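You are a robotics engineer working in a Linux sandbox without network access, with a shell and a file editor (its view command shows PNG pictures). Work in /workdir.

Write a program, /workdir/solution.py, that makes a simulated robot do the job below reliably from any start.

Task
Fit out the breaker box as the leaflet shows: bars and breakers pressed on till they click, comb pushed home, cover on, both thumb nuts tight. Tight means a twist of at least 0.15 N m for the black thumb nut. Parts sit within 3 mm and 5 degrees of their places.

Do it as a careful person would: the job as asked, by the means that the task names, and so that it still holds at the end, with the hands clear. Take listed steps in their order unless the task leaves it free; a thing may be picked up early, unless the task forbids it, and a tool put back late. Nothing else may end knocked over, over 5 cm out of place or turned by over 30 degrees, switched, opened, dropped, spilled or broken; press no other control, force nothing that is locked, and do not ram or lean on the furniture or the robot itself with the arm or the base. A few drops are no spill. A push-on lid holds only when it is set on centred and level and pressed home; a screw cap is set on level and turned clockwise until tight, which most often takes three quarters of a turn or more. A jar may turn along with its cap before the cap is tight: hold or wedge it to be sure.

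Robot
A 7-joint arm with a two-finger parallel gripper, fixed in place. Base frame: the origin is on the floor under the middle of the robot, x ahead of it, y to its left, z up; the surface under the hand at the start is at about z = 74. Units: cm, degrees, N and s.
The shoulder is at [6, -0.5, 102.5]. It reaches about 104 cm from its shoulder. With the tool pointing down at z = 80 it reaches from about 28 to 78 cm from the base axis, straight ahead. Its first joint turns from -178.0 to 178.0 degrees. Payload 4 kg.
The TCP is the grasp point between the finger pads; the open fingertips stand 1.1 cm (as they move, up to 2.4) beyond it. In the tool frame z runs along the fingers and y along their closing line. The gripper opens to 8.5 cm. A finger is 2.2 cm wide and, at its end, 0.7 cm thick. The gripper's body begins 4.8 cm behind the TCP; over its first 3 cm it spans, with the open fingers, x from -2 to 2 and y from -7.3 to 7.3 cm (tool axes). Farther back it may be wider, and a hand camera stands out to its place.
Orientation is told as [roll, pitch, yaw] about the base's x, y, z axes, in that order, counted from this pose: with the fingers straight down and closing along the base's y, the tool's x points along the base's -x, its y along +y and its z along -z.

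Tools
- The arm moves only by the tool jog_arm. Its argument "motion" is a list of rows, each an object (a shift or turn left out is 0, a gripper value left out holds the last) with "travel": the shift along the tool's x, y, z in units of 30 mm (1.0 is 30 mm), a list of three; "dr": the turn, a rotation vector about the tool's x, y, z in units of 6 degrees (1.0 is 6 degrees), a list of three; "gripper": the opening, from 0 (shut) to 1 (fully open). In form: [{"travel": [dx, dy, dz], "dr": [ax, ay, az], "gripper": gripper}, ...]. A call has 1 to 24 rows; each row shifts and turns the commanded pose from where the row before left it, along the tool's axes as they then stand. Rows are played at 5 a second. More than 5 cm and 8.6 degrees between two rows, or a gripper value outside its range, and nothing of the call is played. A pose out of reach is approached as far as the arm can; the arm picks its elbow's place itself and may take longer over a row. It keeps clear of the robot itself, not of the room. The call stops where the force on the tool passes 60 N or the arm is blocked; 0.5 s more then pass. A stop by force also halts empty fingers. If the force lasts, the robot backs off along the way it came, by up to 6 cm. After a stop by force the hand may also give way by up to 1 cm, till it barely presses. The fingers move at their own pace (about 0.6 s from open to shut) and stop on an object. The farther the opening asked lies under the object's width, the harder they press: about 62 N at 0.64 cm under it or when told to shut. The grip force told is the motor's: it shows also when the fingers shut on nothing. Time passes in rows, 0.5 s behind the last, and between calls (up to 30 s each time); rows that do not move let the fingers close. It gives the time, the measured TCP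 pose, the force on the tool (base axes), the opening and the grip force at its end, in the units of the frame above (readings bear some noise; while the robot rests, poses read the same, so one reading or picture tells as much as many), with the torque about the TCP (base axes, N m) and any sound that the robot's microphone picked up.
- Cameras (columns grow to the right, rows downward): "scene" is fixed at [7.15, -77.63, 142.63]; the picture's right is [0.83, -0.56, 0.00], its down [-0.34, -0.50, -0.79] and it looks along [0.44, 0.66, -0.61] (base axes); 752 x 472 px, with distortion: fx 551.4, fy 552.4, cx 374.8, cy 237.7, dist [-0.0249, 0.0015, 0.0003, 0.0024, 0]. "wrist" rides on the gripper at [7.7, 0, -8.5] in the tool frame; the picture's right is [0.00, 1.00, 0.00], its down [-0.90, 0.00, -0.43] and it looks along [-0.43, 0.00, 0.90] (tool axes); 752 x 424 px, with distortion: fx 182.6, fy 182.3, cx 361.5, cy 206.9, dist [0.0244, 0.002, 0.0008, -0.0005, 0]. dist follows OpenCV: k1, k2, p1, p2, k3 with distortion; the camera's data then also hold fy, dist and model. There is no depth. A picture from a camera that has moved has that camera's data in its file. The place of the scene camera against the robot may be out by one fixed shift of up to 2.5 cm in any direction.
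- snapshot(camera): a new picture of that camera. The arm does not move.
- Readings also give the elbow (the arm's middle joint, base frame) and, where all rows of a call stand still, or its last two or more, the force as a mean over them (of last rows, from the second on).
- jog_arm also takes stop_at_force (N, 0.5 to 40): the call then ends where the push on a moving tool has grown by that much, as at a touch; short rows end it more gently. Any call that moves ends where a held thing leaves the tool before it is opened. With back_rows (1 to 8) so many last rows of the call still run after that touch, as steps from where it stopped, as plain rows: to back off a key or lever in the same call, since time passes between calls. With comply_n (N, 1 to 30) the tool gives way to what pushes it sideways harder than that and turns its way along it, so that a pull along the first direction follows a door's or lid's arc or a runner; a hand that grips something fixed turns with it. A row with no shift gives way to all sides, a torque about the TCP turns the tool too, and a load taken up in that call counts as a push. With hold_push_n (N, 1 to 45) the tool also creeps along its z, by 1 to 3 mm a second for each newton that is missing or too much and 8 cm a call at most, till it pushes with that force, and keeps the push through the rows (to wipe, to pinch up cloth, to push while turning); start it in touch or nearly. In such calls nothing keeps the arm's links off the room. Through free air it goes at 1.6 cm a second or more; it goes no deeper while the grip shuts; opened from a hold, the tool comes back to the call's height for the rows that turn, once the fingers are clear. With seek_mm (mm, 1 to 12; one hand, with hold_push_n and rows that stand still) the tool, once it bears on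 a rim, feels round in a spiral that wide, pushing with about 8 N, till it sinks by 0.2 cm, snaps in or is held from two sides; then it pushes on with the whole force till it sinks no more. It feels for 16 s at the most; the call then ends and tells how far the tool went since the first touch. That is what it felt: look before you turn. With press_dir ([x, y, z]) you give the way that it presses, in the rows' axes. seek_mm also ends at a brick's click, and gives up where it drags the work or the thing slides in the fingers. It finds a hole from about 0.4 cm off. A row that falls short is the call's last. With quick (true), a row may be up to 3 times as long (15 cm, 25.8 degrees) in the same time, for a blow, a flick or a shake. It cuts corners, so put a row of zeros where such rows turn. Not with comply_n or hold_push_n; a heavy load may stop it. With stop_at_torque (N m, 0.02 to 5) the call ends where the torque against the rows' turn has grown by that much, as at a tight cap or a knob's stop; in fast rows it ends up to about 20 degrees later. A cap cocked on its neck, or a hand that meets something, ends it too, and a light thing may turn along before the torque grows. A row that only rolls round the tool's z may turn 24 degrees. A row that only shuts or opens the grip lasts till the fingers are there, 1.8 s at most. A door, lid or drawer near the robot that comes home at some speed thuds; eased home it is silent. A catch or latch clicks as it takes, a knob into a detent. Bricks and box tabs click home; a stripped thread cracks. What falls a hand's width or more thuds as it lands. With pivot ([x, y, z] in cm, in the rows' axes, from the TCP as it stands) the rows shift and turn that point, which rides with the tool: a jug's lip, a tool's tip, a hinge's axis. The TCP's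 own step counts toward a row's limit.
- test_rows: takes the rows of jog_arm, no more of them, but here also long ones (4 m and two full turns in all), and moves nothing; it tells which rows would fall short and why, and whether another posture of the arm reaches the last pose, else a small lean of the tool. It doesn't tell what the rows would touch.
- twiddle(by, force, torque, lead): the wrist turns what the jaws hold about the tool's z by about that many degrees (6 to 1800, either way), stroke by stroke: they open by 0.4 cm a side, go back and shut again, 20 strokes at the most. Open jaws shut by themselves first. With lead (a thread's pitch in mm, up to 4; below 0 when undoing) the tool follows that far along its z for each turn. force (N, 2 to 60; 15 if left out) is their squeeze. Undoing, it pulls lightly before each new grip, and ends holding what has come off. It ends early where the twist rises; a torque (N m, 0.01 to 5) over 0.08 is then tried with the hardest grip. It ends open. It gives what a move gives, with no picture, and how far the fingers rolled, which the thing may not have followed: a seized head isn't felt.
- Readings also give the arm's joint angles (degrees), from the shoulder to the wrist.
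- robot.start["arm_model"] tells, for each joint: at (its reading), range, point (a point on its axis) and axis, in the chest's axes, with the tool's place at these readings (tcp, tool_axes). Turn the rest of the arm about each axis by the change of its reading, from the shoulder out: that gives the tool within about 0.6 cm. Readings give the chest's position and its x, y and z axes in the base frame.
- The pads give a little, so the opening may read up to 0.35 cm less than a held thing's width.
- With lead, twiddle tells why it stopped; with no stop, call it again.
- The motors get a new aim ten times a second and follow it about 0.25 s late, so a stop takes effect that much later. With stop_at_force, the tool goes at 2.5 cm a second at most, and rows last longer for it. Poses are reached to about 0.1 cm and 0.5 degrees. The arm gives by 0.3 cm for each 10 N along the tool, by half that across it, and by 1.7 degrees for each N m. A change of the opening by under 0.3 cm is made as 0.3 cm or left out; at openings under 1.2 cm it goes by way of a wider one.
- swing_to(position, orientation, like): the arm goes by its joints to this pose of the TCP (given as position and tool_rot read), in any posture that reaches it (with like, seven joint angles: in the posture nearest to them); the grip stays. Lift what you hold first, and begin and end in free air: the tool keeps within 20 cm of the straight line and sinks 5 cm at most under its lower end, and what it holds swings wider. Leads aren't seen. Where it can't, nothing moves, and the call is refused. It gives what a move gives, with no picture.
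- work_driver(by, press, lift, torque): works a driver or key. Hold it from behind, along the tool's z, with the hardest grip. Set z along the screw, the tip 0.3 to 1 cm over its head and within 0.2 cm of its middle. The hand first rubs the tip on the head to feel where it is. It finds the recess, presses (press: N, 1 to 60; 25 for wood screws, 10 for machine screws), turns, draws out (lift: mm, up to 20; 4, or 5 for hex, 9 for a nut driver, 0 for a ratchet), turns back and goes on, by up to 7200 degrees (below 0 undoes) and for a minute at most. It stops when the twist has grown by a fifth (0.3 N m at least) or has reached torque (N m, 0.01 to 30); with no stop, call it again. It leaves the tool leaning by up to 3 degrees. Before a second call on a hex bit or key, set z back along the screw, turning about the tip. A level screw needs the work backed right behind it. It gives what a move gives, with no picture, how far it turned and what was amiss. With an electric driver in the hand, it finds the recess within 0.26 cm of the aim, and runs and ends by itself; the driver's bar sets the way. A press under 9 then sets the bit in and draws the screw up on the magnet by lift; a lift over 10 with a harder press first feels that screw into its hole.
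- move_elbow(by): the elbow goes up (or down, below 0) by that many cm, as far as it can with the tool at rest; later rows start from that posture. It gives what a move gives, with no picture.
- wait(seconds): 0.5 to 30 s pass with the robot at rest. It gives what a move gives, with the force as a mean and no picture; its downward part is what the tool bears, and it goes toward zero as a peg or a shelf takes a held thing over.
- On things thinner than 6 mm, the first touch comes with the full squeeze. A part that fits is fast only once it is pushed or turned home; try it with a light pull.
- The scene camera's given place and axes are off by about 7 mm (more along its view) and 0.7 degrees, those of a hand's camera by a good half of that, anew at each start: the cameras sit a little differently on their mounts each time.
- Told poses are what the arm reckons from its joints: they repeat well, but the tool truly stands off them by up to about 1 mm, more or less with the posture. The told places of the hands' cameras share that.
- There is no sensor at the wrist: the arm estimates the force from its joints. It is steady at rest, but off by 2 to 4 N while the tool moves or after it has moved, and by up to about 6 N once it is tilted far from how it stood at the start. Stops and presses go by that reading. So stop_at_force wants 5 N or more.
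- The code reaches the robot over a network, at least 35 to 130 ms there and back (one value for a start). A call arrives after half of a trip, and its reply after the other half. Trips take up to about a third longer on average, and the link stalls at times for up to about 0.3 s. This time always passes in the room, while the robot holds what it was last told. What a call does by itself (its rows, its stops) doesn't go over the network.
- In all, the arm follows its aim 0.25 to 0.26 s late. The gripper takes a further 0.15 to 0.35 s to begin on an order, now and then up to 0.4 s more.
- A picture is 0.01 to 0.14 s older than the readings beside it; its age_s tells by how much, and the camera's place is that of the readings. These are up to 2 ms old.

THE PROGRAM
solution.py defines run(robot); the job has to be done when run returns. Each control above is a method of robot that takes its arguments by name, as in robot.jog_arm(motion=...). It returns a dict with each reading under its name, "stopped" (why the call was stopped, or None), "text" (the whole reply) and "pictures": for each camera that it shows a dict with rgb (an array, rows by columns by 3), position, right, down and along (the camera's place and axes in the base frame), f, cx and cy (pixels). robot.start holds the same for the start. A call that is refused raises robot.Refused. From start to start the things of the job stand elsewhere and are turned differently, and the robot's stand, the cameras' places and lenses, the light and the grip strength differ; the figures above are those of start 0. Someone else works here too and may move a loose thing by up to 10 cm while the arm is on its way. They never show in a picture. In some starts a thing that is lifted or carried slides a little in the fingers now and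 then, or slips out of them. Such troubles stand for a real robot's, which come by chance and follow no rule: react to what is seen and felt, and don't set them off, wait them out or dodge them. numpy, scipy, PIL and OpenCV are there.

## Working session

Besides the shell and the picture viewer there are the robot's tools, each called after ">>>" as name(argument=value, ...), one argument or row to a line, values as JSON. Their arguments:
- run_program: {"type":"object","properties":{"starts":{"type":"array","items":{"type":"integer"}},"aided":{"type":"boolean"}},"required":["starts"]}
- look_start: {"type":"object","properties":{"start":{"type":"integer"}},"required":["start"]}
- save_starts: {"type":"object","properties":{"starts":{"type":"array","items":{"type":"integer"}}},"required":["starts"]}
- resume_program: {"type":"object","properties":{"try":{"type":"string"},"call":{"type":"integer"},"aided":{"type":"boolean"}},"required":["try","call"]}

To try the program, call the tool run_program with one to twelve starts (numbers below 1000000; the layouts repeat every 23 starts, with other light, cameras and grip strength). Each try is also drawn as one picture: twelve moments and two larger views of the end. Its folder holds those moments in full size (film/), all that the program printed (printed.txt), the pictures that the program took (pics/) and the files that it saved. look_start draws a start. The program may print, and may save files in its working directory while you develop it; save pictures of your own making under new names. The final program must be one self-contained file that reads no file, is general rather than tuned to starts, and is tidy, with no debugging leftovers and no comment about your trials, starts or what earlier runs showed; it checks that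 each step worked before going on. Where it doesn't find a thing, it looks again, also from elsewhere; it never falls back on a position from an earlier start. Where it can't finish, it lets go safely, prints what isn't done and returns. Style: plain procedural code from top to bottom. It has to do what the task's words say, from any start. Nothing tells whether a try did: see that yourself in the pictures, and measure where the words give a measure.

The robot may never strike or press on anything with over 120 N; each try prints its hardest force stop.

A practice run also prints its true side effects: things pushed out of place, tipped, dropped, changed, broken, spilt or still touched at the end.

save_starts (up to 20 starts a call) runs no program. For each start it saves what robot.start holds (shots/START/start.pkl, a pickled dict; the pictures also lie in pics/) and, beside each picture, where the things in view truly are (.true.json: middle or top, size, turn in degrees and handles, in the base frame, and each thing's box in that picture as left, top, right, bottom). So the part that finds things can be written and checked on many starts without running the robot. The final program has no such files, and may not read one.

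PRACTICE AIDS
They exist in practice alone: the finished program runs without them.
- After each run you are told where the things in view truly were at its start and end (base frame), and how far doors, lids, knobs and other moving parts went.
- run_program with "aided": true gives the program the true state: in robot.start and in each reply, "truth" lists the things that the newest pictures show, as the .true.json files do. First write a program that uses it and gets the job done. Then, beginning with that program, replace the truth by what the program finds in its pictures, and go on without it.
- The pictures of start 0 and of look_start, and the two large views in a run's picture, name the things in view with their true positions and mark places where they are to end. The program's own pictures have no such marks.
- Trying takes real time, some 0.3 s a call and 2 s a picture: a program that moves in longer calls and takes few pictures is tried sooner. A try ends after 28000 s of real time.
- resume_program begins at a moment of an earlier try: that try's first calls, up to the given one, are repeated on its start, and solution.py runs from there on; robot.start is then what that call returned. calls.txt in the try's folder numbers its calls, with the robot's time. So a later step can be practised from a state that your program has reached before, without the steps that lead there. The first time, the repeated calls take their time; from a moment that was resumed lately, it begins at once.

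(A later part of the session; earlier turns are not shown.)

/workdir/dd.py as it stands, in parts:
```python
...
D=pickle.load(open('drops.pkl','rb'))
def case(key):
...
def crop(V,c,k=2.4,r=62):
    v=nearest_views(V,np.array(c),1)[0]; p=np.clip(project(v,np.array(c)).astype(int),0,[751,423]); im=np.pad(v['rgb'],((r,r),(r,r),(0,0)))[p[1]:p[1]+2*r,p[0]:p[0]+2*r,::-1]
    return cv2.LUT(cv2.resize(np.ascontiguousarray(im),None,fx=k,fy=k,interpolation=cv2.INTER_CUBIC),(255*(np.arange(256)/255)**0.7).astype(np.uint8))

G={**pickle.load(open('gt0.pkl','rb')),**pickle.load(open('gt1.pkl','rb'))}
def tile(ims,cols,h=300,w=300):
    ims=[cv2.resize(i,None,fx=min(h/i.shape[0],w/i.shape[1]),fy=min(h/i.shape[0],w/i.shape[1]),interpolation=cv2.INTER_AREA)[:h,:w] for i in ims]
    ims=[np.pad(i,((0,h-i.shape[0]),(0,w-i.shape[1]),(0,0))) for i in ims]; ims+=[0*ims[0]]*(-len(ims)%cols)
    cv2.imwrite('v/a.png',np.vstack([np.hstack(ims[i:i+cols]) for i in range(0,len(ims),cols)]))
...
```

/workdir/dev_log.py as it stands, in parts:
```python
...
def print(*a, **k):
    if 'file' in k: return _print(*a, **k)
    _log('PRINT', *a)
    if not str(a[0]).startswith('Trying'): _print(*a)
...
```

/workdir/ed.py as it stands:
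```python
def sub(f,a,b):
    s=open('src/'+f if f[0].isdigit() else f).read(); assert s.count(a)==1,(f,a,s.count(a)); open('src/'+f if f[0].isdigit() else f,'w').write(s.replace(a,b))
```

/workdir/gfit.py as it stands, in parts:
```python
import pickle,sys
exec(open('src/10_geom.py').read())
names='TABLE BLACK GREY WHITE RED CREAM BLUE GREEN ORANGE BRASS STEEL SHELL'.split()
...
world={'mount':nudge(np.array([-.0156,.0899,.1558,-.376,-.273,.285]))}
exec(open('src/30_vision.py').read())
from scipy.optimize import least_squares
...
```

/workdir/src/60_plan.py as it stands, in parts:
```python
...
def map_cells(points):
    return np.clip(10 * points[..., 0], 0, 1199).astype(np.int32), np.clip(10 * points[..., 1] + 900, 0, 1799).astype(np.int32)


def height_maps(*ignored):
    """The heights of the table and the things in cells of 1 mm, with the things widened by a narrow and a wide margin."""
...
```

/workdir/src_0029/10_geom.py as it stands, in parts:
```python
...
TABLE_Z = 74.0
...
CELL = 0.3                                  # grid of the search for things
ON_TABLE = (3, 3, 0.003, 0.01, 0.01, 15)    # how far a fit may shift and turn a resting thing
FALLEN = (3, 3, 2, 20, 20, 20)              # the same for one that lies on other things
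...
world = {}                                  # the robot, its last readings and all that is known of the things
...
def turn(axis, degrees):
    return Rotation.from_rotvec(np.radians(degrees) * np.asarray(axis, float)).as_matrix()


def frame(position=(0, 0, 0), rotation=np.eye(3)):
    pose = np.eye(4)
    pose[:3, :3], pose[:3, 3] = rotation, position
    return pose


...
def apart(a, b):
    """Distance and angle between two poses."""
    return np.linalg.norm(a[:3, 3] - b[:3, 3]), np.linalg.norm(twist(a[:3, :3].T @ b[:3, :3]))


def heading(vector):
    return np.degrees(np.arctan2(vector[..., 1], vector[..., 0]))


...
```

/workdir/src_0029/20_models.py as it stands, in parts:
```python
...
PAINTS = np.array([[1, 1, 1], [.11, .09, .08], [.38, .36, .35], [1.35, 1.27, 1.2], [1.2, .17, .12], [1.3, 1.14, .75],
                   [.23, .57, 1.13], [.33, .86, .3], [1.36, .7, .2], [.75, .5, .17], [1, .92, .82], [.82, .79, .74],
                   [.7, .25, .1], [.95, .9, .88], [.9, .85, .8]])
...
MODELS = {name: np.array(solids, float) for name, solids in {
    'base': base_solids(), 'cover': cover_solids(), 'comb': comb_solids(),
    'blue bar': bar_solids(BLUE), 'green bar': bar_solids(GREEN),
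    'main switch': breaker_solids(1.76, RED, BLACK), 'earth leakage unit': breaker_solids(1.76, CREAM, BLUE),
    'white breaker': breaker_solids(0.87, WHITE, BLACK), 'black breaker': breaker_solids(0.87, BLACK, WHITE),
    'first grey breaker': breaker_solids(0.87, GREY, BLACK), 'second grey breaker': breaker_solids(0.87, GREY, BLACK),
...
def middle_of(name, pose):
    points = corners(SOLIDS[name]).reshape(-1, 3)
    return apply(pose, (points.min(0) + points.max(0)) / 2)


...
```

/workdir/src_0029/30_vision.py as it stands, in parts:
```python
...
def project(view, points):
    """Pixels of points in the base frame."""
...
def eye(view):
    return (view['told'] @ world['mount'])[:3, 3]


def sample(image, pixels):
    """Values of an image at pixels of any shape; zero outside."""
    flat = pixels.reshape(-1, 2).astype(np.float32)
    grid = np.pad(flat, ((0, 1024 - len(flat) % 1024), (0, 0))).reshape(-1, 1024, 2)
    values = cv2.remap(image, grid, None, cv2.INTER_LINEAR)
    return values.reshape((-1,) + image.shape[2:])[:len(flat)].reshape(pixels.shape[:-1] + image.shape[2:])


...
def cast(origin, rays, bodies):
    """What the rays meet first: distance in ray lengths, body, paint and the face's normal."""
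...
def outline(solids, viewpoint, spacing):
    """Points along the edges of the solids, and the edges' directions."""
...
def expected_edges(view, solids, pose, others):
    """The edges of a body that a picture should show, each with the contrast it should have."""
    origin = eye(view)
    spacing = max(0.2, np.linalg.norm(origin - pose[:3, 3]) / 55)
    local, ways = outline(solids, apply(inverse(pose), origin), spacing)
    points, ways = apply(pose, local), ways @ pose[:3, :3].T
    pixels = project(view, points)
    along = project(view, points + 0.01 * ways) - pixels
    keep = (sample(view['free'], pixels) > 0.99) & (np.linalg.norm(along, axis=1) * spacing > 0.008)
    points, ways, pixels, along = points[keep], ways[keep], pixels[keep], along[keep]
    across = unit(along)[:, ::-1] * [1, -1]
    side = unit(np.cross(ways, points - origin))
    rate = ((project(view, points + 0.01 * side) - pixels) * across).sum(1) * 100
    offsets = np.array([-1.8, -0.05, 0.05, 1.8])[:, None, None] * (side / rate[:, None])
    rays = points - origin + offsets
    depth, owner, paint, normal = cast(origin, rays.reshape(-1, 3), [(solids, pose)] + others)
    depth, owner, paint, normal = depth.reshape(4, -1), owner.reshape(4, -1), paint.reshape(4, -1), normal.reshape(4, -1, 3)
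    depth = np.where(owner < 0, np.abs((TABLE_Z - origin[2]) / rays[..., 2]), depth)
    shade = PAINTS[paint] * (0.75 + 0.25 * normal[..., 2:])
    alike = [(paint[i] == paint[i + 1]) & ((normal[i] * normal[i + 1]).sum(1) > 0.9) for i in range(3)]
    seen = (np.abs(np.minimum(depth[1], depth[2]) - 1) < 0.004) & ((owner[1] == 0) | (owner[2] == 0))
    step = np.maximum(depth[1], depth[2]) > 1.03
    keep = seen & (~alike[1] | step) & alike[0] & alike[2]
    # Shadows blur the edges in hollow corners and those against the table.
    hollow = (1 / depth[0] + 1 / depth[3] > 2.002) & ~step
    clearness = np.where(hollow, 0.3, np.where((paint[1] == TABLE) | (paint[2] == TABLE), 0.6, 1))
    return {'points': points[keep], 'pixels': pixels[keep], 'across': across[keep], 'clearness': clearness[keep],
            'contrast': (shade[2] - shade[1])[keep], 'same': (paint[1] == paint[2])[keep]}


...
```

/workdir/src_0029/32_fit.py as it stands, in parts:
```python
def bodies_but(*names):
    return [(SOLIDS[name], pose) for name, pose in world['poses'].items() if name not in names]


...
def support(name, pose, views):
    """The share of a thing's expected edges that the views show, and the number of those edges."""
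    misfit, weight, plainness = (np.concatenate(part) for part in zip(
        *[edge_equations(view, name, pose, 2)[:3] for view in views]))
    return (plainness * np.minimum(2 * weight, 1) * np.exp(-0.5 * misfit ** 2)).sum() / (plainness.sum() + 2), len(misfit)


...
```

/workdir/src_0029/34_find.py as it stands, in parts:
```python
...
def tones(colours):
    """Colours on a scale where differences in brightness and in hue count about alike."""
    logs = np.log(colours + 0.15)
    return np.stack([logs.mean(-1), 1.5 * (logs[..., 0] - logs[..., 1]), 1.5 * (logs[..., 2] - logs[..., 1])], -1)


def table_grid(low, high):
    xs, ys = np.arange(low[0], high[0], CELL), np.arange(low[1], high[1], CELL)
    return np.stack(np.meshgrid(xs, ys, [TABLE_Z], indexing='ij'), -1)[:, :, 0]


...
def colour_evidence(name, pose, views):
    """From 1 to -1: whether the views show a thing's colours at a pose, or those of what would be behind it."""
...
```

```bash
cd /workdir; cat src/70_work.py
```

```text
# ---------------------------------------------------------------- taking and setting down

def grip(step):
    """Looks at a thing from close by and grips it as planned; False if the plan no longer suits its place."""
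    name, poses = step['name'], world['poses']
    planned, opening = poses[name], min(step['width'] + 1.2, 8.5)
    tool = planned @ step['pick']
    lean = unit(np.cross(-Z, tool[:3, 2])) * min(tilt_of(tool), 20)
    outlook = tool_pose(tool[:3, 3], roll_of(tool), lean)
    set_fingers(opening)
    travel(in_the_clear(outlook @ frame((tool[2, 3] - TRAVEL_Z - 2) * Z), bulk()))
    if not look(name) or np.any(np.array(apart(planned, poses[name])) > (0.6, 6)):
        return False
    tool = poses[name] @ step['pick']
    travel(above(tool, bulk()))
    short = lower(tool)
    if short < 0.3:
        set_fingers(0)
        if abs(world['width'] - step['width']) < 0.4:
            sunk = step['tool'][:3, :3].T @ poses[name][2, :3] * (world['tcp'][2, 3] - tool[2, 3])
            world.update({'held': name, 'held width': world['width'], 'in hand': inverse(step['tool'] @ frame(sunk * [1, 0, 1]))})
            return True
    if name == 'cover' and world['width'] < 0.5:
        poses[name] = poses[name] @ frame(rotation=turn(Z, 180))
    else:
        world['lost'].append(name)
        world['missed'].append(step['pick'])
    set_fingers(opening)
    raise Setback('the fingers missed the ' + name)


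def release(spare):
    set_fingers(min(world['held width'] + spare, 8.5))
    rise()


def put_down(place):
    name = world['held']
    travel(above(place @ inverse(world['in hand']), bulk()))
    if not look():
        raise Setback('a thing has moved')
    if lower(shifted(place, -0.1 * Z) @ inverse(world['in hand']), 5) > 1.25:
        world['blocked'].append(middle_of(name, place))
        raise Setback('the place for the ' + name + ' was not free')
    release(1.2)
    world['poses'][name], world['doubts'][name] = place, 0


def put_aside():
    """Sets what the hand holds down on a free piece of the table."""
    name, hold = world['held'], {'tool': inverse(world['in hand']), 'width': world['held width']}
    world['plans'] += 1
    maps = height_maps(name)
    places = free_places(name, RESTS[name], maps)
    tools = places @ hold['tool']
    costs = hold_costs(tools[:, None], [hold], maps, collision=50)[:, 0]
    costs += edge_costs(places) + 0.05 * np.linalg.norm(tools[:, :2, 3] - world['tcp'][:2, 3], axis=1)
    for row in np.argsort(costs)[:15]:
        if np.isfinite(costs[row]) and within_reach(tools[row]):
            return put_down(places[row])
    raise Stuck('no room to set the ' + name + ' down')


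def base_shift():
    """How far the base has to come toward the robot for the upright hand to reach all the seats."""
    points = apply(world['poses']['base'], [(x, y, 12) for x, y, _ in SEATS.values()])
    pulls = np.arange(0, 14, 0.25)
    spare = np.array([spare_reach(np.array([tool_pose(point - pull * X) for point in points])).min() for pull in pulls])
    return 0 if spare[0] > 1.3 else pulls[np.minimum(spare, 2).argmax()]


def pull_base(distance):
    """Slides the base toward the robot by its rail or, first, takes a thing out of its way."""
    poses = world['poses']
    for name in [name for name in poses if name != 'base']:
        points = apply(poses[name], surface(MODELS[name], 1))[:, None] + np.linspace(0, distance + 0.4, 15)[:, None] * X
        if (np.abs(apply(inverse(poses['base']), points)[..., :2]) < (11.3, 8.3)).all(-1).any():
            step = plan(name, away_from='base')
            if not step:
                raise Stuck('the base is out of reach and the ' + name + ' is in its way')
            if grip(step):
                put_down(step['place'])
            return
    holds = grasps('base')
    tools = np.array([[shifted(poses['base'], -pull * X) @ hold['tool'] for hold in holds] for pull in (0, distance)])
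    hold = holds[hold_costs(tools, holds, height_maps('base'), collision=50).sum(0).argmin()]
    if grip(dict(hold, name='base', pick=hold['tool'])):
        move([shifted(world['aim'], -distance * X)], stop_at_force=25)
        pose = poses['base']
        release(1.2)
        poses['base'] = resting('base', turn(Z, heading(pose[:3, 0])), *pose[:2, 3])


# ---------------------------------------------------------------- mounting

def seat_tool(seat, offset):
    """The tool's pose that has the held part at an offset, in the base's axes, from its seat."""
    return world['poses']['base'] @ shifted(seat, offset) @ inverse(world['in hand'])


def line_up(seat, offset):
    """Brings the held part to an offset from its seat, looking at it and the base from above and from there."""
    for _ in range(4):
        travel(above(seat_tool(seat, offset), bulk()))
        if look('base'):
            move([above(seat_tool(seat, offset), bulk())])
            if lower(seat_tool(seat, offset)) > 0.4:
                raise Setback('something stands over the seat')
            if look('base'):
                move([seat_tool(seat, offset)])
                return
    raise Setback('the base keeps moving')


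def rub(offsets):
    """Moves the tool by small offsets along the base's x and y and back, as it presses down lightly."""
    axes, start = world['poses']['base'][:3, :2], shifted(world['aim'], -0.25 * Z)
    move([start] + [shifted(start, axes @ offset) for offset in offsets] + [start], step=0.1)


def clicks():
    """How many parts have been heard to click home, less those heard to come out again."""
    return world['sounds'].count('snap') - world['sounds'].count('pop')


def press_till_click(wanted):
    """Presses down by steps; a part that goes down without a click is then slid a little along its seat."""
    for goal in (18, 30, 40, 47, 52, 54):
        if clicks() < wanted and world['force'][2] < goal - 2:
            move([shifted(world['aim'], (world['force'][2] - goal) / 23 * Z)], step=0.25)
    move([shifted(world['aim'], max(world['force'][2] - 4, 0) / 23 * Z)], step=0.5)
    eased = world['aim']
    for slide in (0, -0.15, 0.15):
        if clicks() < wanted:
            move([shifted(eased, slide * world['poses']['base'][:3, 0])], step=0.1)
    return clicks() >= wanted


def press_on(name, seat):
    """Presses a bar or a breaker on till it clicks. A breaker goes down clear of its neighbour and of the comb's shelf."""
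    bar = 'bar' in name
    lead_in = np.array([0, 0, 1.5] if bar else [0.35, 0.15, 1.7])
    misses = [(0, 0, 0), (0.25, 0, 0), (-0.25, 0, 0)] if bar else [(0.05, 0, 0), (0.1, 0.12, 0), (0.1, -0.12, 0), (0.25, 0.2, 0)]
    wanted = clicks() + 1
    line_up(seat, lead_in)
    for miss in np.array(misses):
        move([seat_tool(seat, lead_in + miss)], step=0.5)
        if bar or lower(seat_tool(seat, lead_in + miss - 0.85 * Z)) < 0.2:
            move([seat_tool(seat, miss + 0.75 * Z)], step=0.2)
            if lower(seat_tool(seat, miss - 0.4 * Z), 6) < 0.85:
                if bar:
                    rub([(0.15, 0), (-0.15, 0)])
                if press_till_click(wanted):
                    return release(0.7)
        move([shifted(world['aim'], Z)], step=0.5)
    raise Setback('the ' + name + ' did not click')


def push_comb(seat):
    """Sets the comb on its shelf and pushes it home with the fingers' sides or, for lack of room, a finger's back."""
    poses = world['poses']
    line_up(seat, (0, -1.65, 0.9))
    if lower(seat_tool(seat, (0, -1.65, -0.3)), 5) > 1.1:
        raise Setback('the comb did not reach its shelf')
    release(0.7)
    poses['comb'] = poses['base'] @ shifted(seat, -1.65 * Y)
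    holds = [{'width': width, 'face': face, 'tool': frame([1.85, -7.35 - face, 2.3 + fingertip(width)], turn(Z, yaw) @ DOWN)}
             for yaw, width, face in ((90, 4, 1.1), (270, 4, 1.1), (0, 0, 0.95), (180, 0, 0.95))]
    tools = np.array([[poses['base'] @ hold['tool'] for hold in holds]])
    hold = holds[(hold_costs(tools, holds, height_maps('comb'), collision=30)[0] + [0, 0, 12, 12]).argmin()]
    set_fingers(hold['width'])
    off = np.eye(4)
    for force, allowed in ((9, 0.16), (12, 0.2), (16, 0.25), (19, 0.3)):
        start = poses['base'] @ hold['tool']
        travel(above(start, bulk()))
        if lower(start) < 0.3:
            move([poses['base'] @ shifted(hold['tool'], 2.7 * Y)], step=0.2, stop_at_force=force)
            front = apply(inverse(poses['base']), world['tcp'][:3, 3])[1] + hold['face']
            poses['comb'] = poses['base'] @ shifted(seat, min(front + 0.64 - seat[1, 3], 0) * Y)
            if abs(off[0, 3]) > 0.1:
                move([shifted(world['aim'], poses['base'][:3, :2] @ way) for way in ((0, 0.1), (-off[0, 3], 0.1))])
            move([shifted(world['aim'], -poses['base'][:3, 1])], step=1)
        rise()
        if not look('base', 'comb'):
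            break
        off = inverse(poses['base'] @ seat) @ poses['comb']
        if abs(off[0, 3]) < allowed and off[1, 3] > -allowed and abs(heading(off[:3, 0])) < 2:
            return
    raise Setback('the comb did not go home')


def cover_height(x, y):
    """Touches the cover's top with the shut fingers; returns how far it is over its seat there."""
    yaw = heading((inverse(world['poses']['base']) @ world['aim'] @ frame(rotation=DOWN))[:3, 0])
    tool = world['poses']['base'] @ frame([x, y, 5.5 + fingertip(0)], turn(Z, yaw) @ DOWN)
    travel(above(tool, bulk()))
    return lower(tool, 6) - 0.3


def set_cover(seat):
    """Lets the cover down over the breakers and studs, and rubs it home where it stands proud."""
    line_up(seat, (0, 0, 2.9))
    for x, y in ((0, 0), (0, -0.12), (0, 0.12), (0.2, 0), (-0.2, 0), (0.2, -0.2), (-0.2, -0.2), (0.2, 0.2), (-0.2, 0.2)):
        move([seat_tool(seat, (x, y, 2.5))], step=0.5)
        if lower(seat_tool(seat, (x, y, 0.45)), 6) < 0.3:
            break
        move([shifted(world['aim'], Z)], step=0.5)
    else:
        raise Setback('the cover did not go over the studs')
    release(0.4)
    world['poses']['cover'] = world['poses']['base'] @ seat
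    set_fingers(0)
    for wide in (0.2, 0.3, 0.4):
        proud = False
        for y in (-5.5, 6.3):
            if cover_height(0, y) > 0.1:
                proud = True
                rub([(0, -wide), (wide, 0), (0, wide), (-wide, 0)])
            rise()
        if not proud:
            return
    print('The cover may stand a little proud.')


def tighten(spot, resisted=0):
    """Turns the nut over a spot, given in the base's frame, till it has resisted twice running; True if it did."""
    for _ in range(10):
        position = apply(world['poses']['base'], [spot[0], spot[1], 6.4 + fingertip(2.48)])
        set_fingers(3.7)
        move([tool_pose(position, roll_of(world['aim']))], step=0.5)
        reply = world['robot'].twiddle(by=1080, lead=1, torque=0.3)
        take_readings(reply)
        world['aim'] = world['tcp']
        resisted = resisted + 1 if 'torque asked for' in str(reply['stopped']) else 0
        if resisted == 2 or 'nothing' in str(reply['stopped']):
            break
    set_fingers(3.7)
    rise()
    return resisted == 2


def screw_on(name, seat):
    """Lets a thumb nut down over its stud, feeling round for it where needed, and turns it till it is tight."""
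    line_up(seat, (0, 0, 2.6))
    for x, y in ((0, 0), (0.15, 0.15), (-0.15, -0.15), (0.15, -0.15), (-0.15, 0.15)):
        move([seat_tool(seat, (x, y, 2.6))], step=0.5)
        goal = seat_tool(seat, (x, y, 0.3))
        if lower(goal, 5) > 1.05 and lower(goal, 7) > 1.05:
            move([world['aim']], hold_push_n=8, seek_mm=5)
            world['aim'] = world['tcp']
        if world['tcp'][2, 3] < goal[2, 3] + 1.05:
            break
        move([shifted(world['aim'], 0.5 * Z)], step=0.5)
    else:
        raise Setback('the ' + name + ' did not go on its stud')
    world['nuts'][name] = apply(inverse(world['poses']['base']), world['poses'][name][:3, 3])
    if not tighten(world['nuts'][name]):
        raise Stuck('the ' + name + ' does not get tight')


def check_nut(name):
    """Tries a nut again, since the cover may have settled under the other one."""
    for _ in range(3):
        tool = tool_pose(apply(world['poses']['base'], np.r_[world['nuts'][name][:2], 6.4 + fingertip(2.48)]))
        travel(above(tool, bulk()))
        if look('base') and lower(tool) < 0.3 and tighten(world['nuts'][name], 1):
            return
    raise Stuck('the ' + name + ' could not be checked')


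def fit_part(name):
    """Takes a part, by way of the table where it must be turned or taken anew, and mounts it."""
    world['part'] = name
    for _ in range(12):
        try:
            rise()
            search()
            if world['held']:
                put_aside()
            if base_shift() and len(SOLIDS['base']) == len(MODELS['base']):
                pull_base(base_shift())
                continue
            step = plan_with_room(name)
            if not grip(step):
                continue
            if step['seat'] is None:
                put_down(step['place'])
                continue
            if name == 'comb':
                push_comb(step['seat'])
            elif name == 'cover':
                set_cover(step['seat'])
            elif 'nut' in name:
                screw_on(name, step['seat'])
            else:
                press_on(name, step['seat'])
            SOLIDS['base'] = np.vstack([SOLIDS['base'], MODELS[name] + np.r_[np.repeat(SEATS[name], 2), 0, 0]])
            del world['poses'][name]
            return
        except Setback as setback:
            print('Trying again:', setback)
    raise Stuck('too many setbacks with the ' + name)


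def start_up(robot):
    SOLIDS.update(MODELS)
    joints = np.array(robot.start['arm_model']['point'] + [robot.start['arm_model']['tcp']])
    world.clear()
    world.update({'robot': robot, 'held': None, 'sounds': '', 'poses': {}, 'lost': [], 'doubts': {}, 'missed': [], 'nuts': {}, 'plans': 0,
                  'blocked': [], 'part': None,
                  'mount': np.eye(4), 'table colour': np.full(3, 130.0), 'front': 36, 'foot': 84, 'middle stand': 0,
                  'links': np.linalg.norm(np.diff(joints[1::2], axis=0), axis=1),
                  'shoulder': np.array([joints[0, 0], 0, robot.start['chest position'][2] + joints[1, 2]])})
    take_readings(robot.start)
    world['aim'] = world['tcp']


def let_go():
    """Leaves the hand empty and clear of the things."""
    world['lost'].clear()
    if world['held']:
        try:
            rise()
            put_aside()
        except (Stuck, Setback):
            move([shifted(world['aim'], (TABLE_Z + 1.5 - world['aim'][2, 3]) * Z)], stop_at_force=6)
            release(0.7)
    travel(in_the_clear(tool_pose(world['tcp'][:3, 3] * [1, 1, 0] + (TABLE_Z + 25) * Z), bulk()))


def run(robot):
    start_up(robot)
    to_do = list(SEATS)
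    try:
        survey()
        while to_do:
            fit_part(to_do[0])
            del to_do[0]
        check_nut('first nut')
    except (Stuck, Setback, robot.Refused) as reason:
        print('Stopped:', reason)
        print('Not done:', ', '.join(to_do))
    try:
        let_go()
    except (Stuck, Setback, robot.Refused) as reason:
        print('The hand is not clear:', reason)
```

```bash
cd /workdir; cat build.py dev_log.py dd.py tf2.py both2.sh; ls
```

```text
"""build.py [final] [until=NAME] [resume=RUN:NAME]"""
import sys,glob,pickle,base64,zlib
a=dict((x.split('=')+[''])[:2] for x in sys.argv[1:])
s=''.join(open(f).read() for f in sorted(glob.glob('src/*.py')))
if 'final' not in a:
    s+=open('dev_log.py').read()+f"_UNTIL = {a.get('until')!r}\n_RESUME = None\n_DROP = {int(a.get('drop',0))}\n"
    if 'resume' in a:
        r,n=a['resume'].split(':'); st=pickle.load(open(f'runs/{r}/looks.pkl','rb'))['states'][n]; print('resume at call',st[0])
        s+=f"import base64 as _b, zlib as _z\n_RESUME = _pk.loads(_z.decompress(_b.b64decode({base64.b64encode(zlib.compress(pickle.dumps(st)))!r})))\n"
open('solution.py','w').write(s); compile(s,'solution.py','exec')


# ======== development logging (never part of the final file)
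import pickle as _pk, time as _time, traceback as _tb
_L = open('log.txt', 'w'); _J = open('joints.txt', 'w'); _S = {'calls': 0, 't': 0, 'pics': 0, 'looks': [], 'truth': [], 'states': {}}
def _log(*a): print(f"{_S['calls']:4d} {_S['t']:5.0f}", *a, file=_L, flush=True)
def _r(v, n=2): return ' '.join(f"{x:.{n}f}" for x in np.ravel(v))
def _six(p): return _r(p[:3, 3]) + ' /' + _r(twist(p[:3, :3]), 1)
def _dropping(kw):
    n = world['held']; rng = _S.setdefault('rng', np.random.default_rng(int(abs(world['joints']).sum() * 10) + _DROP))
    if not n or n == 'base' or n in _S.setdefault('dropped', set()) or 'travel' not in kw['motion'][0]: return False
    left = _S.setdefault('left', {}); left.setdefault(n, rng.uniform(0.5, 7.5)); rows = kw['motion']
    for i, r in enumerate(rows):
        dt = max(0.2, 3 * np.linalg.norm(r['travel']) / 2.5 * ('stop_at_force' in kw))
        if left[n] < dt:
            g = min(1.0, (world['width'] + 1.0) / 8.5)
            if dt > 0.3: kw['motion'] = rows[:i] + [dict(r, travel=[x * left[n] / dt for x in r['travel']], dr=[0, 0, 0]), {'gripper': g}]
            else: kw['motion'] = rows[:i] + [dict(q, gripper=g) for q in rows[i:i + 3]]
            _S['dropped'].add(n); return True
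        left[n] -= dt
    return False
class _Robot:
    def __init__(s, r): s.r = r; s.start = r.start; s.Refused = r.Refused
    def __getattr__(s, k):
        def call(**kw):
            if _DROP and k == 'jog_arm' and _dropping(kw): 
                rep = s.r.jog_arm(**kw); _S['calls'] += 2; _log('DROP', world['held'], rep['position'], 'row', len(kw['motion']), 'slow' if 'stop_at_force' in kw else '')
                rep = s.r.jog_arm(motion=[{'gripper': 0.0}]); _S['calls'] += 1; s.r.wait(seconds=1); rep['grip_width'] = 0.0; _S['calls'] -= 0
                return rep
            if _DROP and k == 'twiddle': return dict(s.r.wait(seconds=0.5), stopped='torque asked for')
            rep = getattr(s.r, k)(**kw); _S['calls'] += 1; _S['t'] = rep.get('time_s', _S['t'])
            if 'joint angles' in rep: _print(_S['calls'], k, len(kw.get('motion', [])), _S['t'], rep['position'], rep['tool_rot'], rep['joint angles'], rep['force'], rep['grip_width'], file=_J, flush=True)
            if k == 'snapshot': _S['pics'] += 1; _S['truth'] = rep.get('truth', []); _S['pic'] = rep['pictures']['wrist']
            if k == 'twiddle': _log('twiddle', kw, rep['stopped'], rep.get('fingers rolled'), rep.get('strokes'), rep['position'], rep['tool_rot'], rep['ft_torque'])
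            if kw.get('seek_mm'): _log('seek', rep['position'], rep['force'], rep['text'][-330:].replace('\n', ' | '))
            if k == 'test_rows' and 'would fall short' in rep: _log('short', len(kw['motion']), str(rep['would fall short'])[:150])
            if k == 'jog_arm' and (rep['stopped'] and 'changed by as much' not in rep['stopped'] or any('out of reach' in q for q in rep)): _log('STOP', rep['stopped'], [(q, rep[q]) for q in rep if 'out of reach' in q], rep['position'], rep['joint angles'], rep['force'])
            if rep.get('heard'): _log('heard', rep['heard'], 'F', rep['force'])
            return rep
        return call
_TN = {'base': 'base', 'cover': 'cover', 'comb': 'comb', 'blue bar': 'blue', 'green bar': 'green', 'main switch': 'red', 'earth leakage unit': 'leak', 'white breaker': 'white', 'black breaker': 'black b'}
def _true(name, pose):
    key = _TN.get(name) or ('nut' if 'nut' in name else 'grey'); c = middle_of(name, pose) if name != 'base' else apply(pose, [0, 0, 3.8])
    ts = [t for t in _S['truth'] if key in t['name']]
    if not ts: return ''
    t = min(ts, key=lambda t: np.linalg.norm(c - t['centre']))
    return f"err[{_r(c - t['centre'])}" + (f" {wrap(2 * (heading(pose[:3, 0]) - t['yaw'])) / 2:.0f}" if 'nut' not in name and abs(pose[2, 0]) < .5 else '') + ']'
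def _wrap(name, after, before=None):
    f = globals()[name]
    def g(*a, **k):
        b = before(*a, **k) if before else None
        out = f(*a, **k); after(out, b, *a, **k); return out
    globals()[name] = g
def _state(): return {k: (dict(v) if isinstance(v, dict) else list(v) if isinstance(v, list) else v) for k, v in world.items() if k != 'robot'}
def _view_after(view, b):
    _S['looks'].append(dict(world=_state(), base=SOLIDS['base'], pic={k: v for k, v in _S['pic'].items() if k != 'rgb'}, png=cv2.imencode('.webp', _S['pic']['rgb'][:320], [cv2.IMWRITE_WEBP_QUALITY, 101])[1], truth=_S['truth'], call=_S['calls'], asked=_S.pop('asked', None))); _S['view'] = view
_wrap('take_view', _view_after)
def _look_before(*names): _S['asked'] = names; return len(_S['looks'])
def _look_after(ok, i, *names):
    old = _S['looks'][i]['world']; out = []
    if ok:
        for n in ([old['held']] if old['held'] else []) + list(names):
            d = inverse(old['tcp']) @ world['poses'][n] @ inverse(old['poses'][n]) @ old['tcp']; p = inverse(old['poses'][n]) @ world['poses'][n]
            q, e = support(n, world['poses'][n], [_S['view']]); out.append(f"{n}{'*' if n == old['held'] else ''} q{q:.2f}/{e} d[{_six(p)}] {_true(n, world['poses'][n])}")
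    _log(f'look#{i}', ok, ' | '.join(out))
_wrap('look', _look_after, _look_before)
_wrap('find', lambda out, b, name, *a: _log('find', name, f'q{out[0]:.2f}', _r(middle_of(name, out[1]), 1) + ' up ' + _r(out[1][2, :3], 0) + f' yaw {heading(out[1][:3, 0]):.0f}' if out[1] is not None else ''))
def _fallen_after(out, b, name, *a):
    if out[1] is None: return _log('fallen', name, 'none')
    _log('fallen', name, f'q{out[0]:.2f}', _r(middle_of(name, out[1]), 1), 'up', _r(out[1][2, :3], 1))
_wrap('find_fallen', _fallen_after)
def _scan_after(out, b, ys, height):
    if not world['plans']: return
    for n in world['lost']:
        key = _TN.get(n) or ('nut' if 'nut' in n else 'grey'); known = [middle_of(m, p) for m, p in world['poses'].items()] + [apply(world['poses']['base'], SEATS[m]) + middle_of(m, np.eye(4)) for m in SEATS if 'base' in world['poses'] and m not in world['poses'] and m not in world['lost']]
        ts = {tuple(t['centre']): t['tilt'] for l in _S['looks'][-len(out):] for t in l['truth'] if key in t['name'] and min(np.linalg.norm(c - t['centre']) for c in known) > 0.6}
        _log(f"scan#{len(_S['looks']) - len(out)}:{len(out)} truth", n, ts, 'in base', [_r(apply(inverse(world['poses']['base']), c), 1) for c in ts if 'base' in world['poses']])
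_wrap('scan', _scan_after)
_wrap('search', lambda *a: None, lambda: world['lost'] and _log('SEARCH', world['lost']))
_wrap('unwind', lambda *a: _log('unwind', world['joints']))
_wrap('survey', lambda *a: _log('survey', _r([world['front'], world['foot']], 1), 'mount', _six(world['mount'])))
_wrap('lower', lambda out, b, pose, force=7: _log(f'lower {out:.2f} F', _r(world['force'], 0), 'xy', _r((world['tcp'] - pose)[:2, 3])))
_wrap('rub', lambda *a: _log('rub z', _r(world['tcp'][2, 3] - a[1]), 'F', _r(world['force'], 0)), lambda o: world['tcp'][2, 3])
_wrap('press_till_click', lambda out, b, w: _log('press', out, 'sank', _r(b - world['tcp'][2, 3]), 'F', _r(world['force'], 0), 'at', _six(inverse(world['poses']['base']) @ world['poses'][world['held']]) if world['held'] else ''), lambda w: world['tcp'][2, 3])
_wrap('set_fingers', lambda out, b, w: w == 0 and _log('shut', world['width']))
def _grip_before(s):
    a = world['poses'][s['name']] @ s['pick']; b = s['place'] @ s['tool'] if 'place' in s else a
    _log(f"GRIP {s['name']} w{s['width']:.1f} at {_r(a[:3, 3], 0)} t{tilt_of(a):.0f} r{roll_of(a):.0f} > {'seat' if s.get('seat') is not None else _r(b[:3, 3], 0)} t{tilt_of(b):.0f} r{roll_of(b):.0f}")
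_wrap('grip', lambda *a: None, _grip_before)
def _part_before(name): _S['states'][name] = (_S['calls'], _state(), SOLIDS['base']); _log('=====', name)
_wrap('fit_part', lambda *a: None, _part_before)
_print = print
def print(*a, **k):
    if 'file' in k: return _print(*a, **k)
    _log('PRINT', *a)
    if not str(a[0]).startswith('Trying'): _print(*a)
_run = run
def run(robot):
    global survey, SEATS
    t0 = _time.time()
    try:
        if _RESUME:
            def survey():
                world.update(_RESUME[1]); SOLIDS['base'] = _RESUME[2]; _S['calls'] = _RESUME[0]
            part = fit_part
            globals()['fit_part'] = lambda name: part(name) if name in world['poses'] else None
        if _DROP:
            part3 = fit_part
            def tolerant(name):
                try: part3(name)
                except Stuck as e:
                    _log('GAVE UP', name, e)
                    for m in world['lost'] + [name] * (not world['held']): world['poses'].pop(m, None)
                    _S.setdefault('gone', set()).update(world['lost']); world['lost'] = []
                    if 'base' not in world['poses']: raise
            globals()['fit_part'] = lambda name: tolerant(name) if name in world['poses'] else None
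            globals()['check_nut'] = lambda name: None
        if _UNTIL:
            part2 = fit_part; names = list(SEATS)
            globals()['fit_part'] = lambda name: part2(name) if names.index(name) <= names.index(_UNTIL) else None
        _run(_Robot(robot))
    except Exception:
        _log(_tb.format_exc()); _print(_tb.format_exc()[-400:])
    finally:
        _log('END real', round(_time.time() - t0), 'cpu', round(_time.process_time()))
        _pk.dump({'looks': _S['looks'], 'states': _S['states']}, open('looks.pkl', 'wb'))
from dv import *
D=pickle.load(open('drops.pkl','rb'))
def case(key):
    d=D[key]
    for l in d['looks']:
        im=np.zeros((424,752,3),np.uint8); im[:320]=cv2.imdecode(l['png'],1); l['pic']['rgb']=im
    V=[enter(l) for l in d['looks']]; SOLIDS['base']=d['looks'][0]['base']; n=d['name']
    key=[k for k,v in TN.items() if v in n][0]; known=[middle_of(m,p) for m,p in world['poses'].items()]
    ts=list({tuple(t['centre']):t for l in d['looks'] for t in l['truth'] if key in t['name'] and min(np.linalg.norm(c-t['centre']) for c in known)>.6}.values())
    t=min(ts,key=lambda t:np.hypot(*(np.array(t['centre'])-d['drop'])[:2]),default=None)
    ys=[eye(v)[1] for v in V]
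    return n,V,t,(np.array([world['front'],min(ys)-7]),np.array([world['foot'],max(ys)+7]))
def crop(V,c,k=2.4,r=62):
    v=nearest_views(V,np.array(c),1)[0]; p=np.clip(project(v,np.array(c)).astype(int),0,[751,423]); im=np.pad(v['rgb'],((r,r),(r,r),(0,0)))[p[1]:p[1]+2*r,p[0]:p[0]+2*r,::-1]
    return cv2.LUT(cv2.resize(np.ascontiguousarray(im),None,fx=k,fy=k,interpolation=cv2.INTER_CUBIC),(255*(np.arange(256)/255)**0.7).astype(np.uint8))

G={**pickle.load(open('gt0.pkl','rb')),**pickle.load(open('gt1.pkl','rb'))}
def tile(ims,cols,h=300,w=300):
    ims=[cv2.resize(i,None,fx=min(h/i.shape[0],w/i.shape[1]),fy=min(h/i.shape[0],w/i.shape[1]),interpolation=cv2.INTER_AREA)[:h,:w] for i in ims]
    ims=[np.pad(i,((0,h-i.shape[0]),(0,w-i.shape[1]),(0,0))) for i in ims]; ims+=[0*ims[0]]*(-len(ims)%cols)
    cv2.imwrite('v/a.png',np.vstack([np.hstack(ims[i:i+cols]) for i in range(0,len(ims),cols)]))
def err(n,p,g,t):
    d=np.linalg.norm(middle_of(n,p)-t['centre'])
    if 'nut' in n: return d,np.degrees(np.arccos(np.clip(p[:3,2]@g[:3,2],-1,1)))
    return d,min(apart(p@frame(rotation=turn(Z,a)),g)[1] for a in((0,180) if 'bar' in n else(0,)))
from dd import *
part=int(sys.argv[1]); keys=[k for k in G if len(sys.argv)<3 or sys.argv[2]=='all' or any(s in D[k]['name'] or s==k[4:] for s in sys.argv[2].split(','))]
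for a in sys.argv[3:]: PAR[a.split('=')[0]]=eval(a.split('=')[1])
for k in sorted(keys)[part::2]:
    n,V,t,area=case(k); g=G[k]; t0=time.time(); H=fallen_hints(n,V,*area)
    E=[err(n,p,g,t) for s,p in H]; hit=[i for i,e in enumerate(E) if e[0]<.8]
    print(k[4:],n[:10],f'top {H[0][0]:.2f}',*[f'#{i} {H[i][0]:.2f} {E[i][0]:.1f} {E[i][1]:.0f};' for i in hit[:2]],f'{time.time()-t0:.0f}s',flush=True)
export OMP_NUM_THREADS=1 OPENBLAS_NUM_THREADS=1
f=$1; shift; (timeout 570 python $f 0 "$@" > o0.txt 2>&1 & timeout 570 python $f 1 "$@" > o1.txt 2>&1; wait); cat o0.txt o1.txt
b1.py
b2.py
body.py
both.sh
both2.sh
build.py
c0.py
c1.py
c2.py
chk.py
crop.py
dd.py
dev_log.py
dev_survey.py
drops.pkl
drops.py
dv.py
e1.py
ed.py
fake.py
g1.py
g2.py
g3.py
gfit.py
gt.py
gt0.pkl
gt1.pkl
jt.py
lk.py
m1.py
m2.py
m3.py
m4.py
m5.py
m6.py
m7.py
m8.py
m9.py
mf.py
mkdrops.py
mont.py
o0.txt
o1.txt
p1.py
pics
probe.py
runs
sets.pkl
shots
slips.py
solution.py
src
src_0029
start0
sv.py
t.py
t2.py
t3.py
t4.py
tab.py
tc.py
tf.py
tf2.py
tp.py
v
vis0.py
x.py
xlib.py
z.py
```

```bash
cd /workdir; cp -r src src_0330; cat > src/36_fallen.py <<'EOF'


# ---------------------------------------------------------------- finding fallen things

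PAR = dict(colour=0.5, count=200000, known=0.25, keep=1500, tries=10, bal=0.5, sunk=0.3, fl=0.1)


def within(solids, points):
    """Whether each of the points lies in one of the solids."""
    boxed = ((points[:, None] > solids[:, 0:6:2]) & (points[:, None] < solids[:, 1:6:2])).all(2)
    radial = np.linalg.norm(points[:, None, :2] - (solids[:, 0:4:2] + solids[:, 1:4:2]) / 2, axis=2)
    return (boxed & ((solids[:, 7] == 0) | (radial < (solids[:, 1] - solids[:, 0]) / 2))).any(1)


def probes(name):
    """Random points about a thing's middle: on its outer edges, each with the edge's direction and the
    normals of the two faces that meet there, and within it, each with its paint."""
    solids, draw, middle = MODELS[name], np.random.default_rng(0), middle_of(name, np.eye(4))
    points, ways = outline(solids, np.zeros(3), 0.1)
    first = np.where(np.abs(ways[:, 2:]) > 0.5, X, np.cross(ways, Z))
    second = np.cross(ways, first)
    signs = np.array([(1, 1), (1, -1), (-1, 1), (-1, -1)])
    filled = np.array([within(solids, points - 0.02 * (a * first + b * second)) for a, b in signs])
    signs = signs[filled.argmax(0)]
    edges = np.stack([points - middle, ways, signs[:, :1] * first, signs[:, 1:] * second], 1)[filled.sum(0) == 1]
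    axis = np.abs(edges[:, 1]).argmax(1)
    share = np.bincount(axis)[axis] ** -PAR['bal']
    cloud = draw.uniform(solids[:, 0:6:2].min(0) + 0.15, solids[:, 1:6:2].max(0) - 0.15, (3000, 3))
    cloud = cloud[within(solids, cloud)][:60]
    paints = solids[np.argmax([within(solid[None], cloud) for solid in solids], 0), 6].astype(int)
    return edges[draw.choice(len(edges), 120, False, share / share.sum())], cloud - middle, paints


def clues(name, view, grid):
    """A view as seen on a grid on the table: its edges that no known thing accounts for, in three
    sharpnesses and eight directions, and how well each paint suits it."""
    pixels, origin = project(view, grid), eye(view)
    shown = sample(view['free'], pixels)
    seen = cv2.GaussianBlur(tones(sample(view['image'], pixels)).astype(np.float32), (0, 0), 0.8)
    _, owner, paint, normal = cast(origin, (grid - origin)[::2, ::2].reshape(-1, 3), bodies_but(name))
    known = np.c_[owner, paint, normal].reshape(*grid[::2, ::2].shape[:2], 5).astype(np.float32)
    known = cv2.resize(known, grid.shape[1::-1], interpolation=cv2.INTER_NEAREST)
    known[..., 0] += 50 * (grid[..., 0] < world['front']) + 100 * (grid[..., 0] > world['foot'])
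    explained = cv2.morphologyEx(known, cv2.MORPH_GRADIENT, np.ones((3, 3))).max(2) > 0.1
    trust = np.where(explained, PAR['known'], 1) * cv2.erode(shown, np.ones((5, 5)))
    slopes = np.array(np.gradient(seen * [1, 1.5, 1.5], axis=(0, 1)))
    normals = np.array([turn(Z, 22.5 * k)[:2, 1] for k in range(8)])
    strength = np.linalg.norm(np.tensordot(normals, slopes, 1), axis=-1).astype(np.float32)
    edges = []
    for k, (nx, ny) in enumerate(normals):
        end = np.round([3 * nx, -3 * ny]).astype(int)
        stroke = cv2.line(np.zeros((7, 7), np.float32), (3 + end).tolist(), (3 - end).tolist(), 1)
        ridge = cv2.filter2D(strength[k] - strength[k - 4], -1, stroke / stroke.sum())
        ridge = np.maximum(ridge - np.maximum(cv2.morphologyEx(ridge, cv2.MORPH_OPEN, np.ones((7, 7))), 0), 0)
        ridge = trust * ridge / (ridge + 0.02)
        wide = [cv2.GaussianBlur(cv2.dilate(ridge, np.ones((size, size))), (0, 0), 0.4 * size + 0.4) for size in (5, 3, 1)]
        edges.append([each - 0.7 * cv2.blur(each, (41, 41)) for each in wide])
    off = seen - tones(PAINTS)[:, None, None]
    leeway = 0.15 + 0.3 * np.linalg.norm(tones(PAINTS)[:, 1:], axis=1)[:, None, None]
    misfit = (np.maximum(np.abs(off[..., 0] + 0.15) - 0.45, 0) / 0.25) ** 2 + (off[..., 1:] ** 2).sum(-1) / leeway ** 2
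    colours = (2 / (1 + misfit) - 1) * shown * (known[..., 1] != np.arange(len(PAINTS))[:, None, None])
    return np.array(edges, np.float32).swapaxes(0, 1), colours.astype(np.float32)


def clue_scores(middles, rotations, marks, sights, grid, heights, level, share):
    """How well the clues suit a thing at many poses, less what it would sink into other things."""
    edges, cloud, paints = (part[:int(len(part) * share)] for part in marks)
    points, ways, first, second, inner = (
        np.einsum('nij,kj->ink', rotations.astype(np.float32), part.astype(np.float32), optimize=True)
        for part in (*edges.swapaxes(0, 1), cloud))
    total = 0
    for origin, edge_maps, colour_maps in sights:
        start = (middles - origin).T[..., None].astype(np.float32)
        rays, spots = points + start, []
        for ray in (rays, inner + start):
            spot = ray[:2] * (np.float32((TABLE_Z - origin[2]) / FINE_CELL) / ray[2])
            spot += np.float32((origin - grid[0, 0])[:2, None, None] / FINE_CELL + 0.5)
            spots.append([np.clip(spot[k].astype(np.int32), 0, grid.shape[k] - 1) for k in (0, 1)])
        way = ways[:2] - rays[:2] * (ways[2] / rays[2])
        direction = (np.arctan2(way[1], way[0]) * np.float32(8 / np.pi) + np.float32(16.5)).astype(np.int32) % 8
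        facing = [(normal * rays).sum(0) < 0 for normal in (first, second)]
        weight = np.minimum(np.hypot(*way), 1) * ((facing[0] | facing[1]) - np.float32(0.5) * (facing[0] & facing[1]))
        total = total + (weight * edge_maps[level][direction, spots[0][0], spots[0][1]]).sum(1) / (weight.sum(1) + 0.1)
        total = total + PAR['colour'] * colour_maps[paints, spots[1][0], spots[1][1]].mean(1)
    placed = middles[:, None].astype(np.float32) + np.moveaxis(points, 0, 2)
    gaps = placed[..., 2] - heights[map_cells(placed)]
    return total / len(sights) - PAR['sunk'] * np.clip(-gaps - 0.3, 0, 1).mean(1) - PAR['fl'] * np.maximum(gaps.min(1) - 1, 0)


def fallen_hints(name, views, low, high):
    """Likely poses of a thing that may lie in any way: many are drawn at random, and the best are bred."""
    draw, marks, heights, count = np.random.default_rng(world['plans']), probes(name), height_maps(name)[0], PAR['count']
    grid = table_grid(low - (8, 12), high + (14, 12), FINE_CELL)
    scene = marks, [(eye(view), *clues(name, view, grid)) for view in views], grid, heights
    rests = np.array([turn(X, angle) for angle in (0, 0, 90, 180, 270)] + [turn(Y, angle) for angle in (90, 90, -90, -90)])
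    kinds, spreads = (1, [0.1]) if name == 'cover' else (len(rests), [0, 0.2, 0.5])
    tips = Rotation.from_rotvec(draw.normal(0, 1, (count, 3)) * draw.choice(spreads, (count, 1)))
    rotations = (Rotation.from_euler('z', draw.uniform(0, 7, (count, 1))) * tips).as_matrix() @ rests[draw.integers(kinds, size=count)]
    middles, scores = draw.uniform([*low, 0], [high[0] + 5, high[1], 0], (count, 3)), np.zeros(count)
    for part in np.array_split(np.arange(count), count // 2000):
        points = middles[part, None] + marks[0][:40, 0] @ rotations[part].swapaxes(1, 2)
        lowest, highest = TABLE_Z - points[..., 2].min(1), (heights[map_cells(points)] - points[..., 2]).max(1)
        middles[part, 2] = lowest + np.clip(draw.uniform(-0.3, 1.6, len(part)), 0, 1) * np.maximum(highest - lowest, 0)
        scores[part] = clue_scores(middles[part], rotations[part], *scene, 0, 0.4)
    radius = np.linalg.norm(marks[0][:, 0], axis=1).max()
    for level, keep, reach, rounds in ((0, PAR['keep'], 0.6, 12), (0, 400, 0.4, 25), (1, 200, 0.25, 30), (2, 100, 0.12, 30)):
        best = np.argsort(-scores)[:keep]
        middles, rotations = middles[best], rotations[best]
        scores = clue_scores(middles, rotations, *scene, level, 1)
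        for _ in range(rounds):
            steps = draw.normal(0, reach, (2, keep, 3)) * (draw.random((2, keep, 3)) < 0.5)
            tried = middles + steps[0], Rotation.from_rotvec(1.5 * steps[1] / radius).as_matrix() @ rotations
            new = clue_scores(*tried, *scene, level, 1)
            better = new > scores
            middles[better], rotations[better], scores[better] = tried[0][better], tried[1][better], new[better]
    hints = []
    for k in np.argsort(-scores):
        pose = frame(middles[k], rotations[k]) @ frame(-middle_of(name, np.eye(4)))
        if len(hints) < PAR['tries'] and not any(alike(pose, other, 1, 20) for _, other in hints):
            hints.append((scores[k], pose))
    return hints
EOF
python - <<'EOF'
from ed import sub
sub('10_geom.py',"ON_TABLE = (3","FINE_CELL = 0.15                            # the same for fallen things\nON_TABLE = (3")
sub('10_geom.py','''def heading(vector):''','''def alike(a, b, distance, degrees):
    return np.all(np.array(apart(a, b)) <= (distance, degrees))


def heading(vector):''')
sub('34_find.py','''def table_grid(low, high):
    xs, ys = np.arange(low[0], high[0], CELL), np.arange(low[1], high[1], CELL)''','''def table_grid(low, high, cell=CELL):
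    xs, ys = np.arange(low[0], high[0], cell), np.arange(low[1], high[1], cell)''')
sub('70_work.py',"np.any(np.array(apart(planned, poses[name])) > (0.6, 6))","not alike(planned, poses[name], 0.6, 6)")
sub('30_vision.py',"alike = [(paint","even = [(paint")
sub('30_vision.py',"(~alike[1] | step) & alike[0] & alike[2]","(~even[1] | step) & even[0] & even[2]")
EOF
cat dv.py | head -30; bash both2.sh tf2.py grey,nut | sort -k2
```

```text
import pickle,glob,sys,time
from sv import grid
for f in sorted(glob.glob('src/[1-8]*.py')): exec(compile(open(f).read(),f,'exec'))
world.update(missed=[],blocked=[],part=None,mount=np.eye(4),poses={},front=36,foot=84,held=None,plans=0,links=(42.07,31.44,30.95),shoulder=np.array([6,0,102.47]),width=8.5)
def mk(s):
    world['tcp']=s['tcp']; world['width']=s['width']; return make_view(s)
TN={'base':'base','cover':'cover','comb':'comb','blue':'blue bar','green':'green bar','red':'main switch','leak':'earth leakage unit','white':'white breaker','black b':'black breaker','grey':'grey breaker','nut':'nut'}
def truth(L):
    T={}
    for t in {(t['name'],tuple(t['centre'])):t for d in L for t in d['truth']}.values():
        for k,n in TN.items():
            if k in t['name']:
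                if n in('grey breaker','nut'): n=('second ' if 'first '+n in T else 'first ')+n
                T[n]=t; break
    return T
centre=middle_of
def show(v,n,p,k=4,pad=8):
    e=expected_edges(v,SOLIDS[n],p,bodies_but(n))
    if not len(e['pixels']): return np.zeros((9,9,3),np.uint8)
    off,st=find_edges(v,e,2); lo=np.maximum(e['pixels'].min(0).astype(int)-pad,0); hi=e['pixels'].max(0).astype(int)+pad
    im=cv2.resize(np.ascontiguousarray(v['rgb'][lo[1]:hi[1],lo[0]:hi[0],::-1]),None,fx=k,fy=k,interpolation=cv2.INTER_CUBIC)
    im=cv2.LUT(im,(255*(np.arange(256)/255)**0.7).astype(np.uint8))
    for q,o,s in zip(e['pixels'],off,st): cv2.circle(im,tuple(np.round((q-lo+.5)*k-.5).astype(int)),1,(0,255,0) if s>.1 and abs(o)<.8 else (0,0,255) if s>.1 else (255,0,255),-1)
    return im
def load(run):
    L=pickle.load(open(f'runs/{run}/looks.pkl','rb'))['looks']
    for l in L:
        im=np.zeros((424,752,3),np.uint8); im[:320]=cv2.imdecode(l['png'],1); l['pic']['rgb']=im
    return L
def enter(l):
2/83 first grey top 0.47 #0 0.47 0.7 178; #2 0.46 0.5 177; 6s
7/86 first grey top 0.47 #1 0.45 0.4 3; 6s
18/60 first grey top 0.67 #0 0.67 0.2 6; #1 0.62 0.7 9; 6s
8/97 first grey top 0.74 6s
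12/124 first grey top 0.88 #0 0.88 0.1 4; #1 0.83 0.0 178; 5s
17/215 first nut top 0.65 5s
18/148 first nut top 1.02 #0 1.02 0.2 44; #1 1.02 0.2 46; 5s
22/211 first nut top 1.06 #0 1.06 0.2 4; #1 1.06 0.2 4; 5s
4/219 second gre top 0.49 6s
2/88 second gre top 0.54 #0 0.54 0.3 9; #8 0.51 0.2 177; 6s
11/20 second gre top 0.59 5s
18/86 second gre top 0.63 #0 0.63 0.1 3; #1 0.61 0.1 179; 6s
12/167 second gre top 0.67 #0 0.67 0.2 1; #1 0.61 0.1 175; 6s
8/112 second gre top 0.76 6s
22/161 second gre top 0.84 #0 0.84 0.3 3; #1 0.77 0.1 178; 5s
11/91 second nut top 0.33 5s
22/215 second nut top 1.17 #0 1.17 0.3 29; #1 1.17 0.3 29; 6s
```

```bash
cd /workdir; export OMP_NUM_THREADS=1 OPENBLAS_NUM_THREADS=1; cat > x.py <<'EOF'
from dd import *
ims=[]
for k in ['031/8/97','031/8/112','031/17/215','031/11/91','031/4/219']:
    n,V,t,area=case(k); g=G[k]; H=fallen_hints(n,V,*area)
    low,high=area; grid_=table_grid(low-(8,12),high+(14,12),FINE_CELL); sc=probes(n),[(eye(v),*clues(n,v,grid_)) for v in V],grid_,height_maps(n)[0]
    s=clue_scores(middle_of(n,g)[None],g[None,:3,:3],*sc,2,1)
    print(k,n,t['centre'],t['tilt'],'true',s.round(2),'q',round(support(n,g,V)[0],2),'ce',round(colour_evidence(n,g,V),2),'| top',[(round(s,2),middle_of(n,p).round(0).tolist()) for s,p in H[:10:3]], 'drop',np.round(D[k]['drop'],0))
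    ims+= [crop(V,t['centre']),crop(V,middle_of(n,H[0][1]))]
tile(ims,4,260,260)
EOF
python x.py
```

```text
031/8/97 first grey breaker [68.5, -2.1, 78.3] 0 true [0.41] q 0.54 ce -0.19 | top [(np.float32(0.74), [77.0, -0.0, 78.0]), (np.float32(0.71), [77.0, 0.0, 77.0]), (np.float32(0.7), [77.0, 2.0, 78.0]), (np.float32(0.7), [76.0, 0.0, 79.0])] drop [69. -2. 89.]
031/8/112 second grey breaker [68.5, -4.0, 78.3] 0 true [0.51] q 0.66 ce 0.09 | top [(np.float32(0.76), [77.0, 1.0, 78.0]), (np.float32(0.73), [77.0, 3.0, 77.0]), (np.float32(0.73), [76.0, -0.0, 80.0]), (np.float32(0.72), [77.0, 4.0, 77.0])] drop [69. -4. 89.]
031/17/215 first nut [59.9, 3.8, 81.2] 177 true [0.51] q 0.87 ce 0.86 | top [(np.float32(0.65), [61.0, -0.0, 76.0]), (np.float32(0.63), [61.0, 0.0, 75.0]), (np.float32(0.62), [61.0, -0.0, 76.0]), (np.float32(0.61), [61.0, -0.0, 76.0])] drop [56.  3. 88.]
031/11/91 second nut [78.1, -18.8, 75.0] 34 true [-0.01] q 0.47 ce 0.54 | top [(np.float32(0.33), [57.0, -24.0, 76.0]), (np.float32(0.33), [57.0, -24.0, 76.0]), (np.float32(0.32), [57.0, -24.0, 76.0]), (np.float32(0.32), [57.0, -24.0, 76.0])] drop [ 66. -14.  86.]
031/4/219 second grey breaker [67.3, -15.0, 76.2] 90 true [0.06] q 0.3 ce -0.53 | top [(np.float32(0.49), [63.0, -17.0, 77.0]), (np.float32(0.48), [64.0, -17.0, 78.0]), (np.float32(0.47), [62.0, -18.0, 76.0]), (np.float32(0.46), [63.0, -17.0, 78.0])] drop [ 68. -14.  83.]
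```

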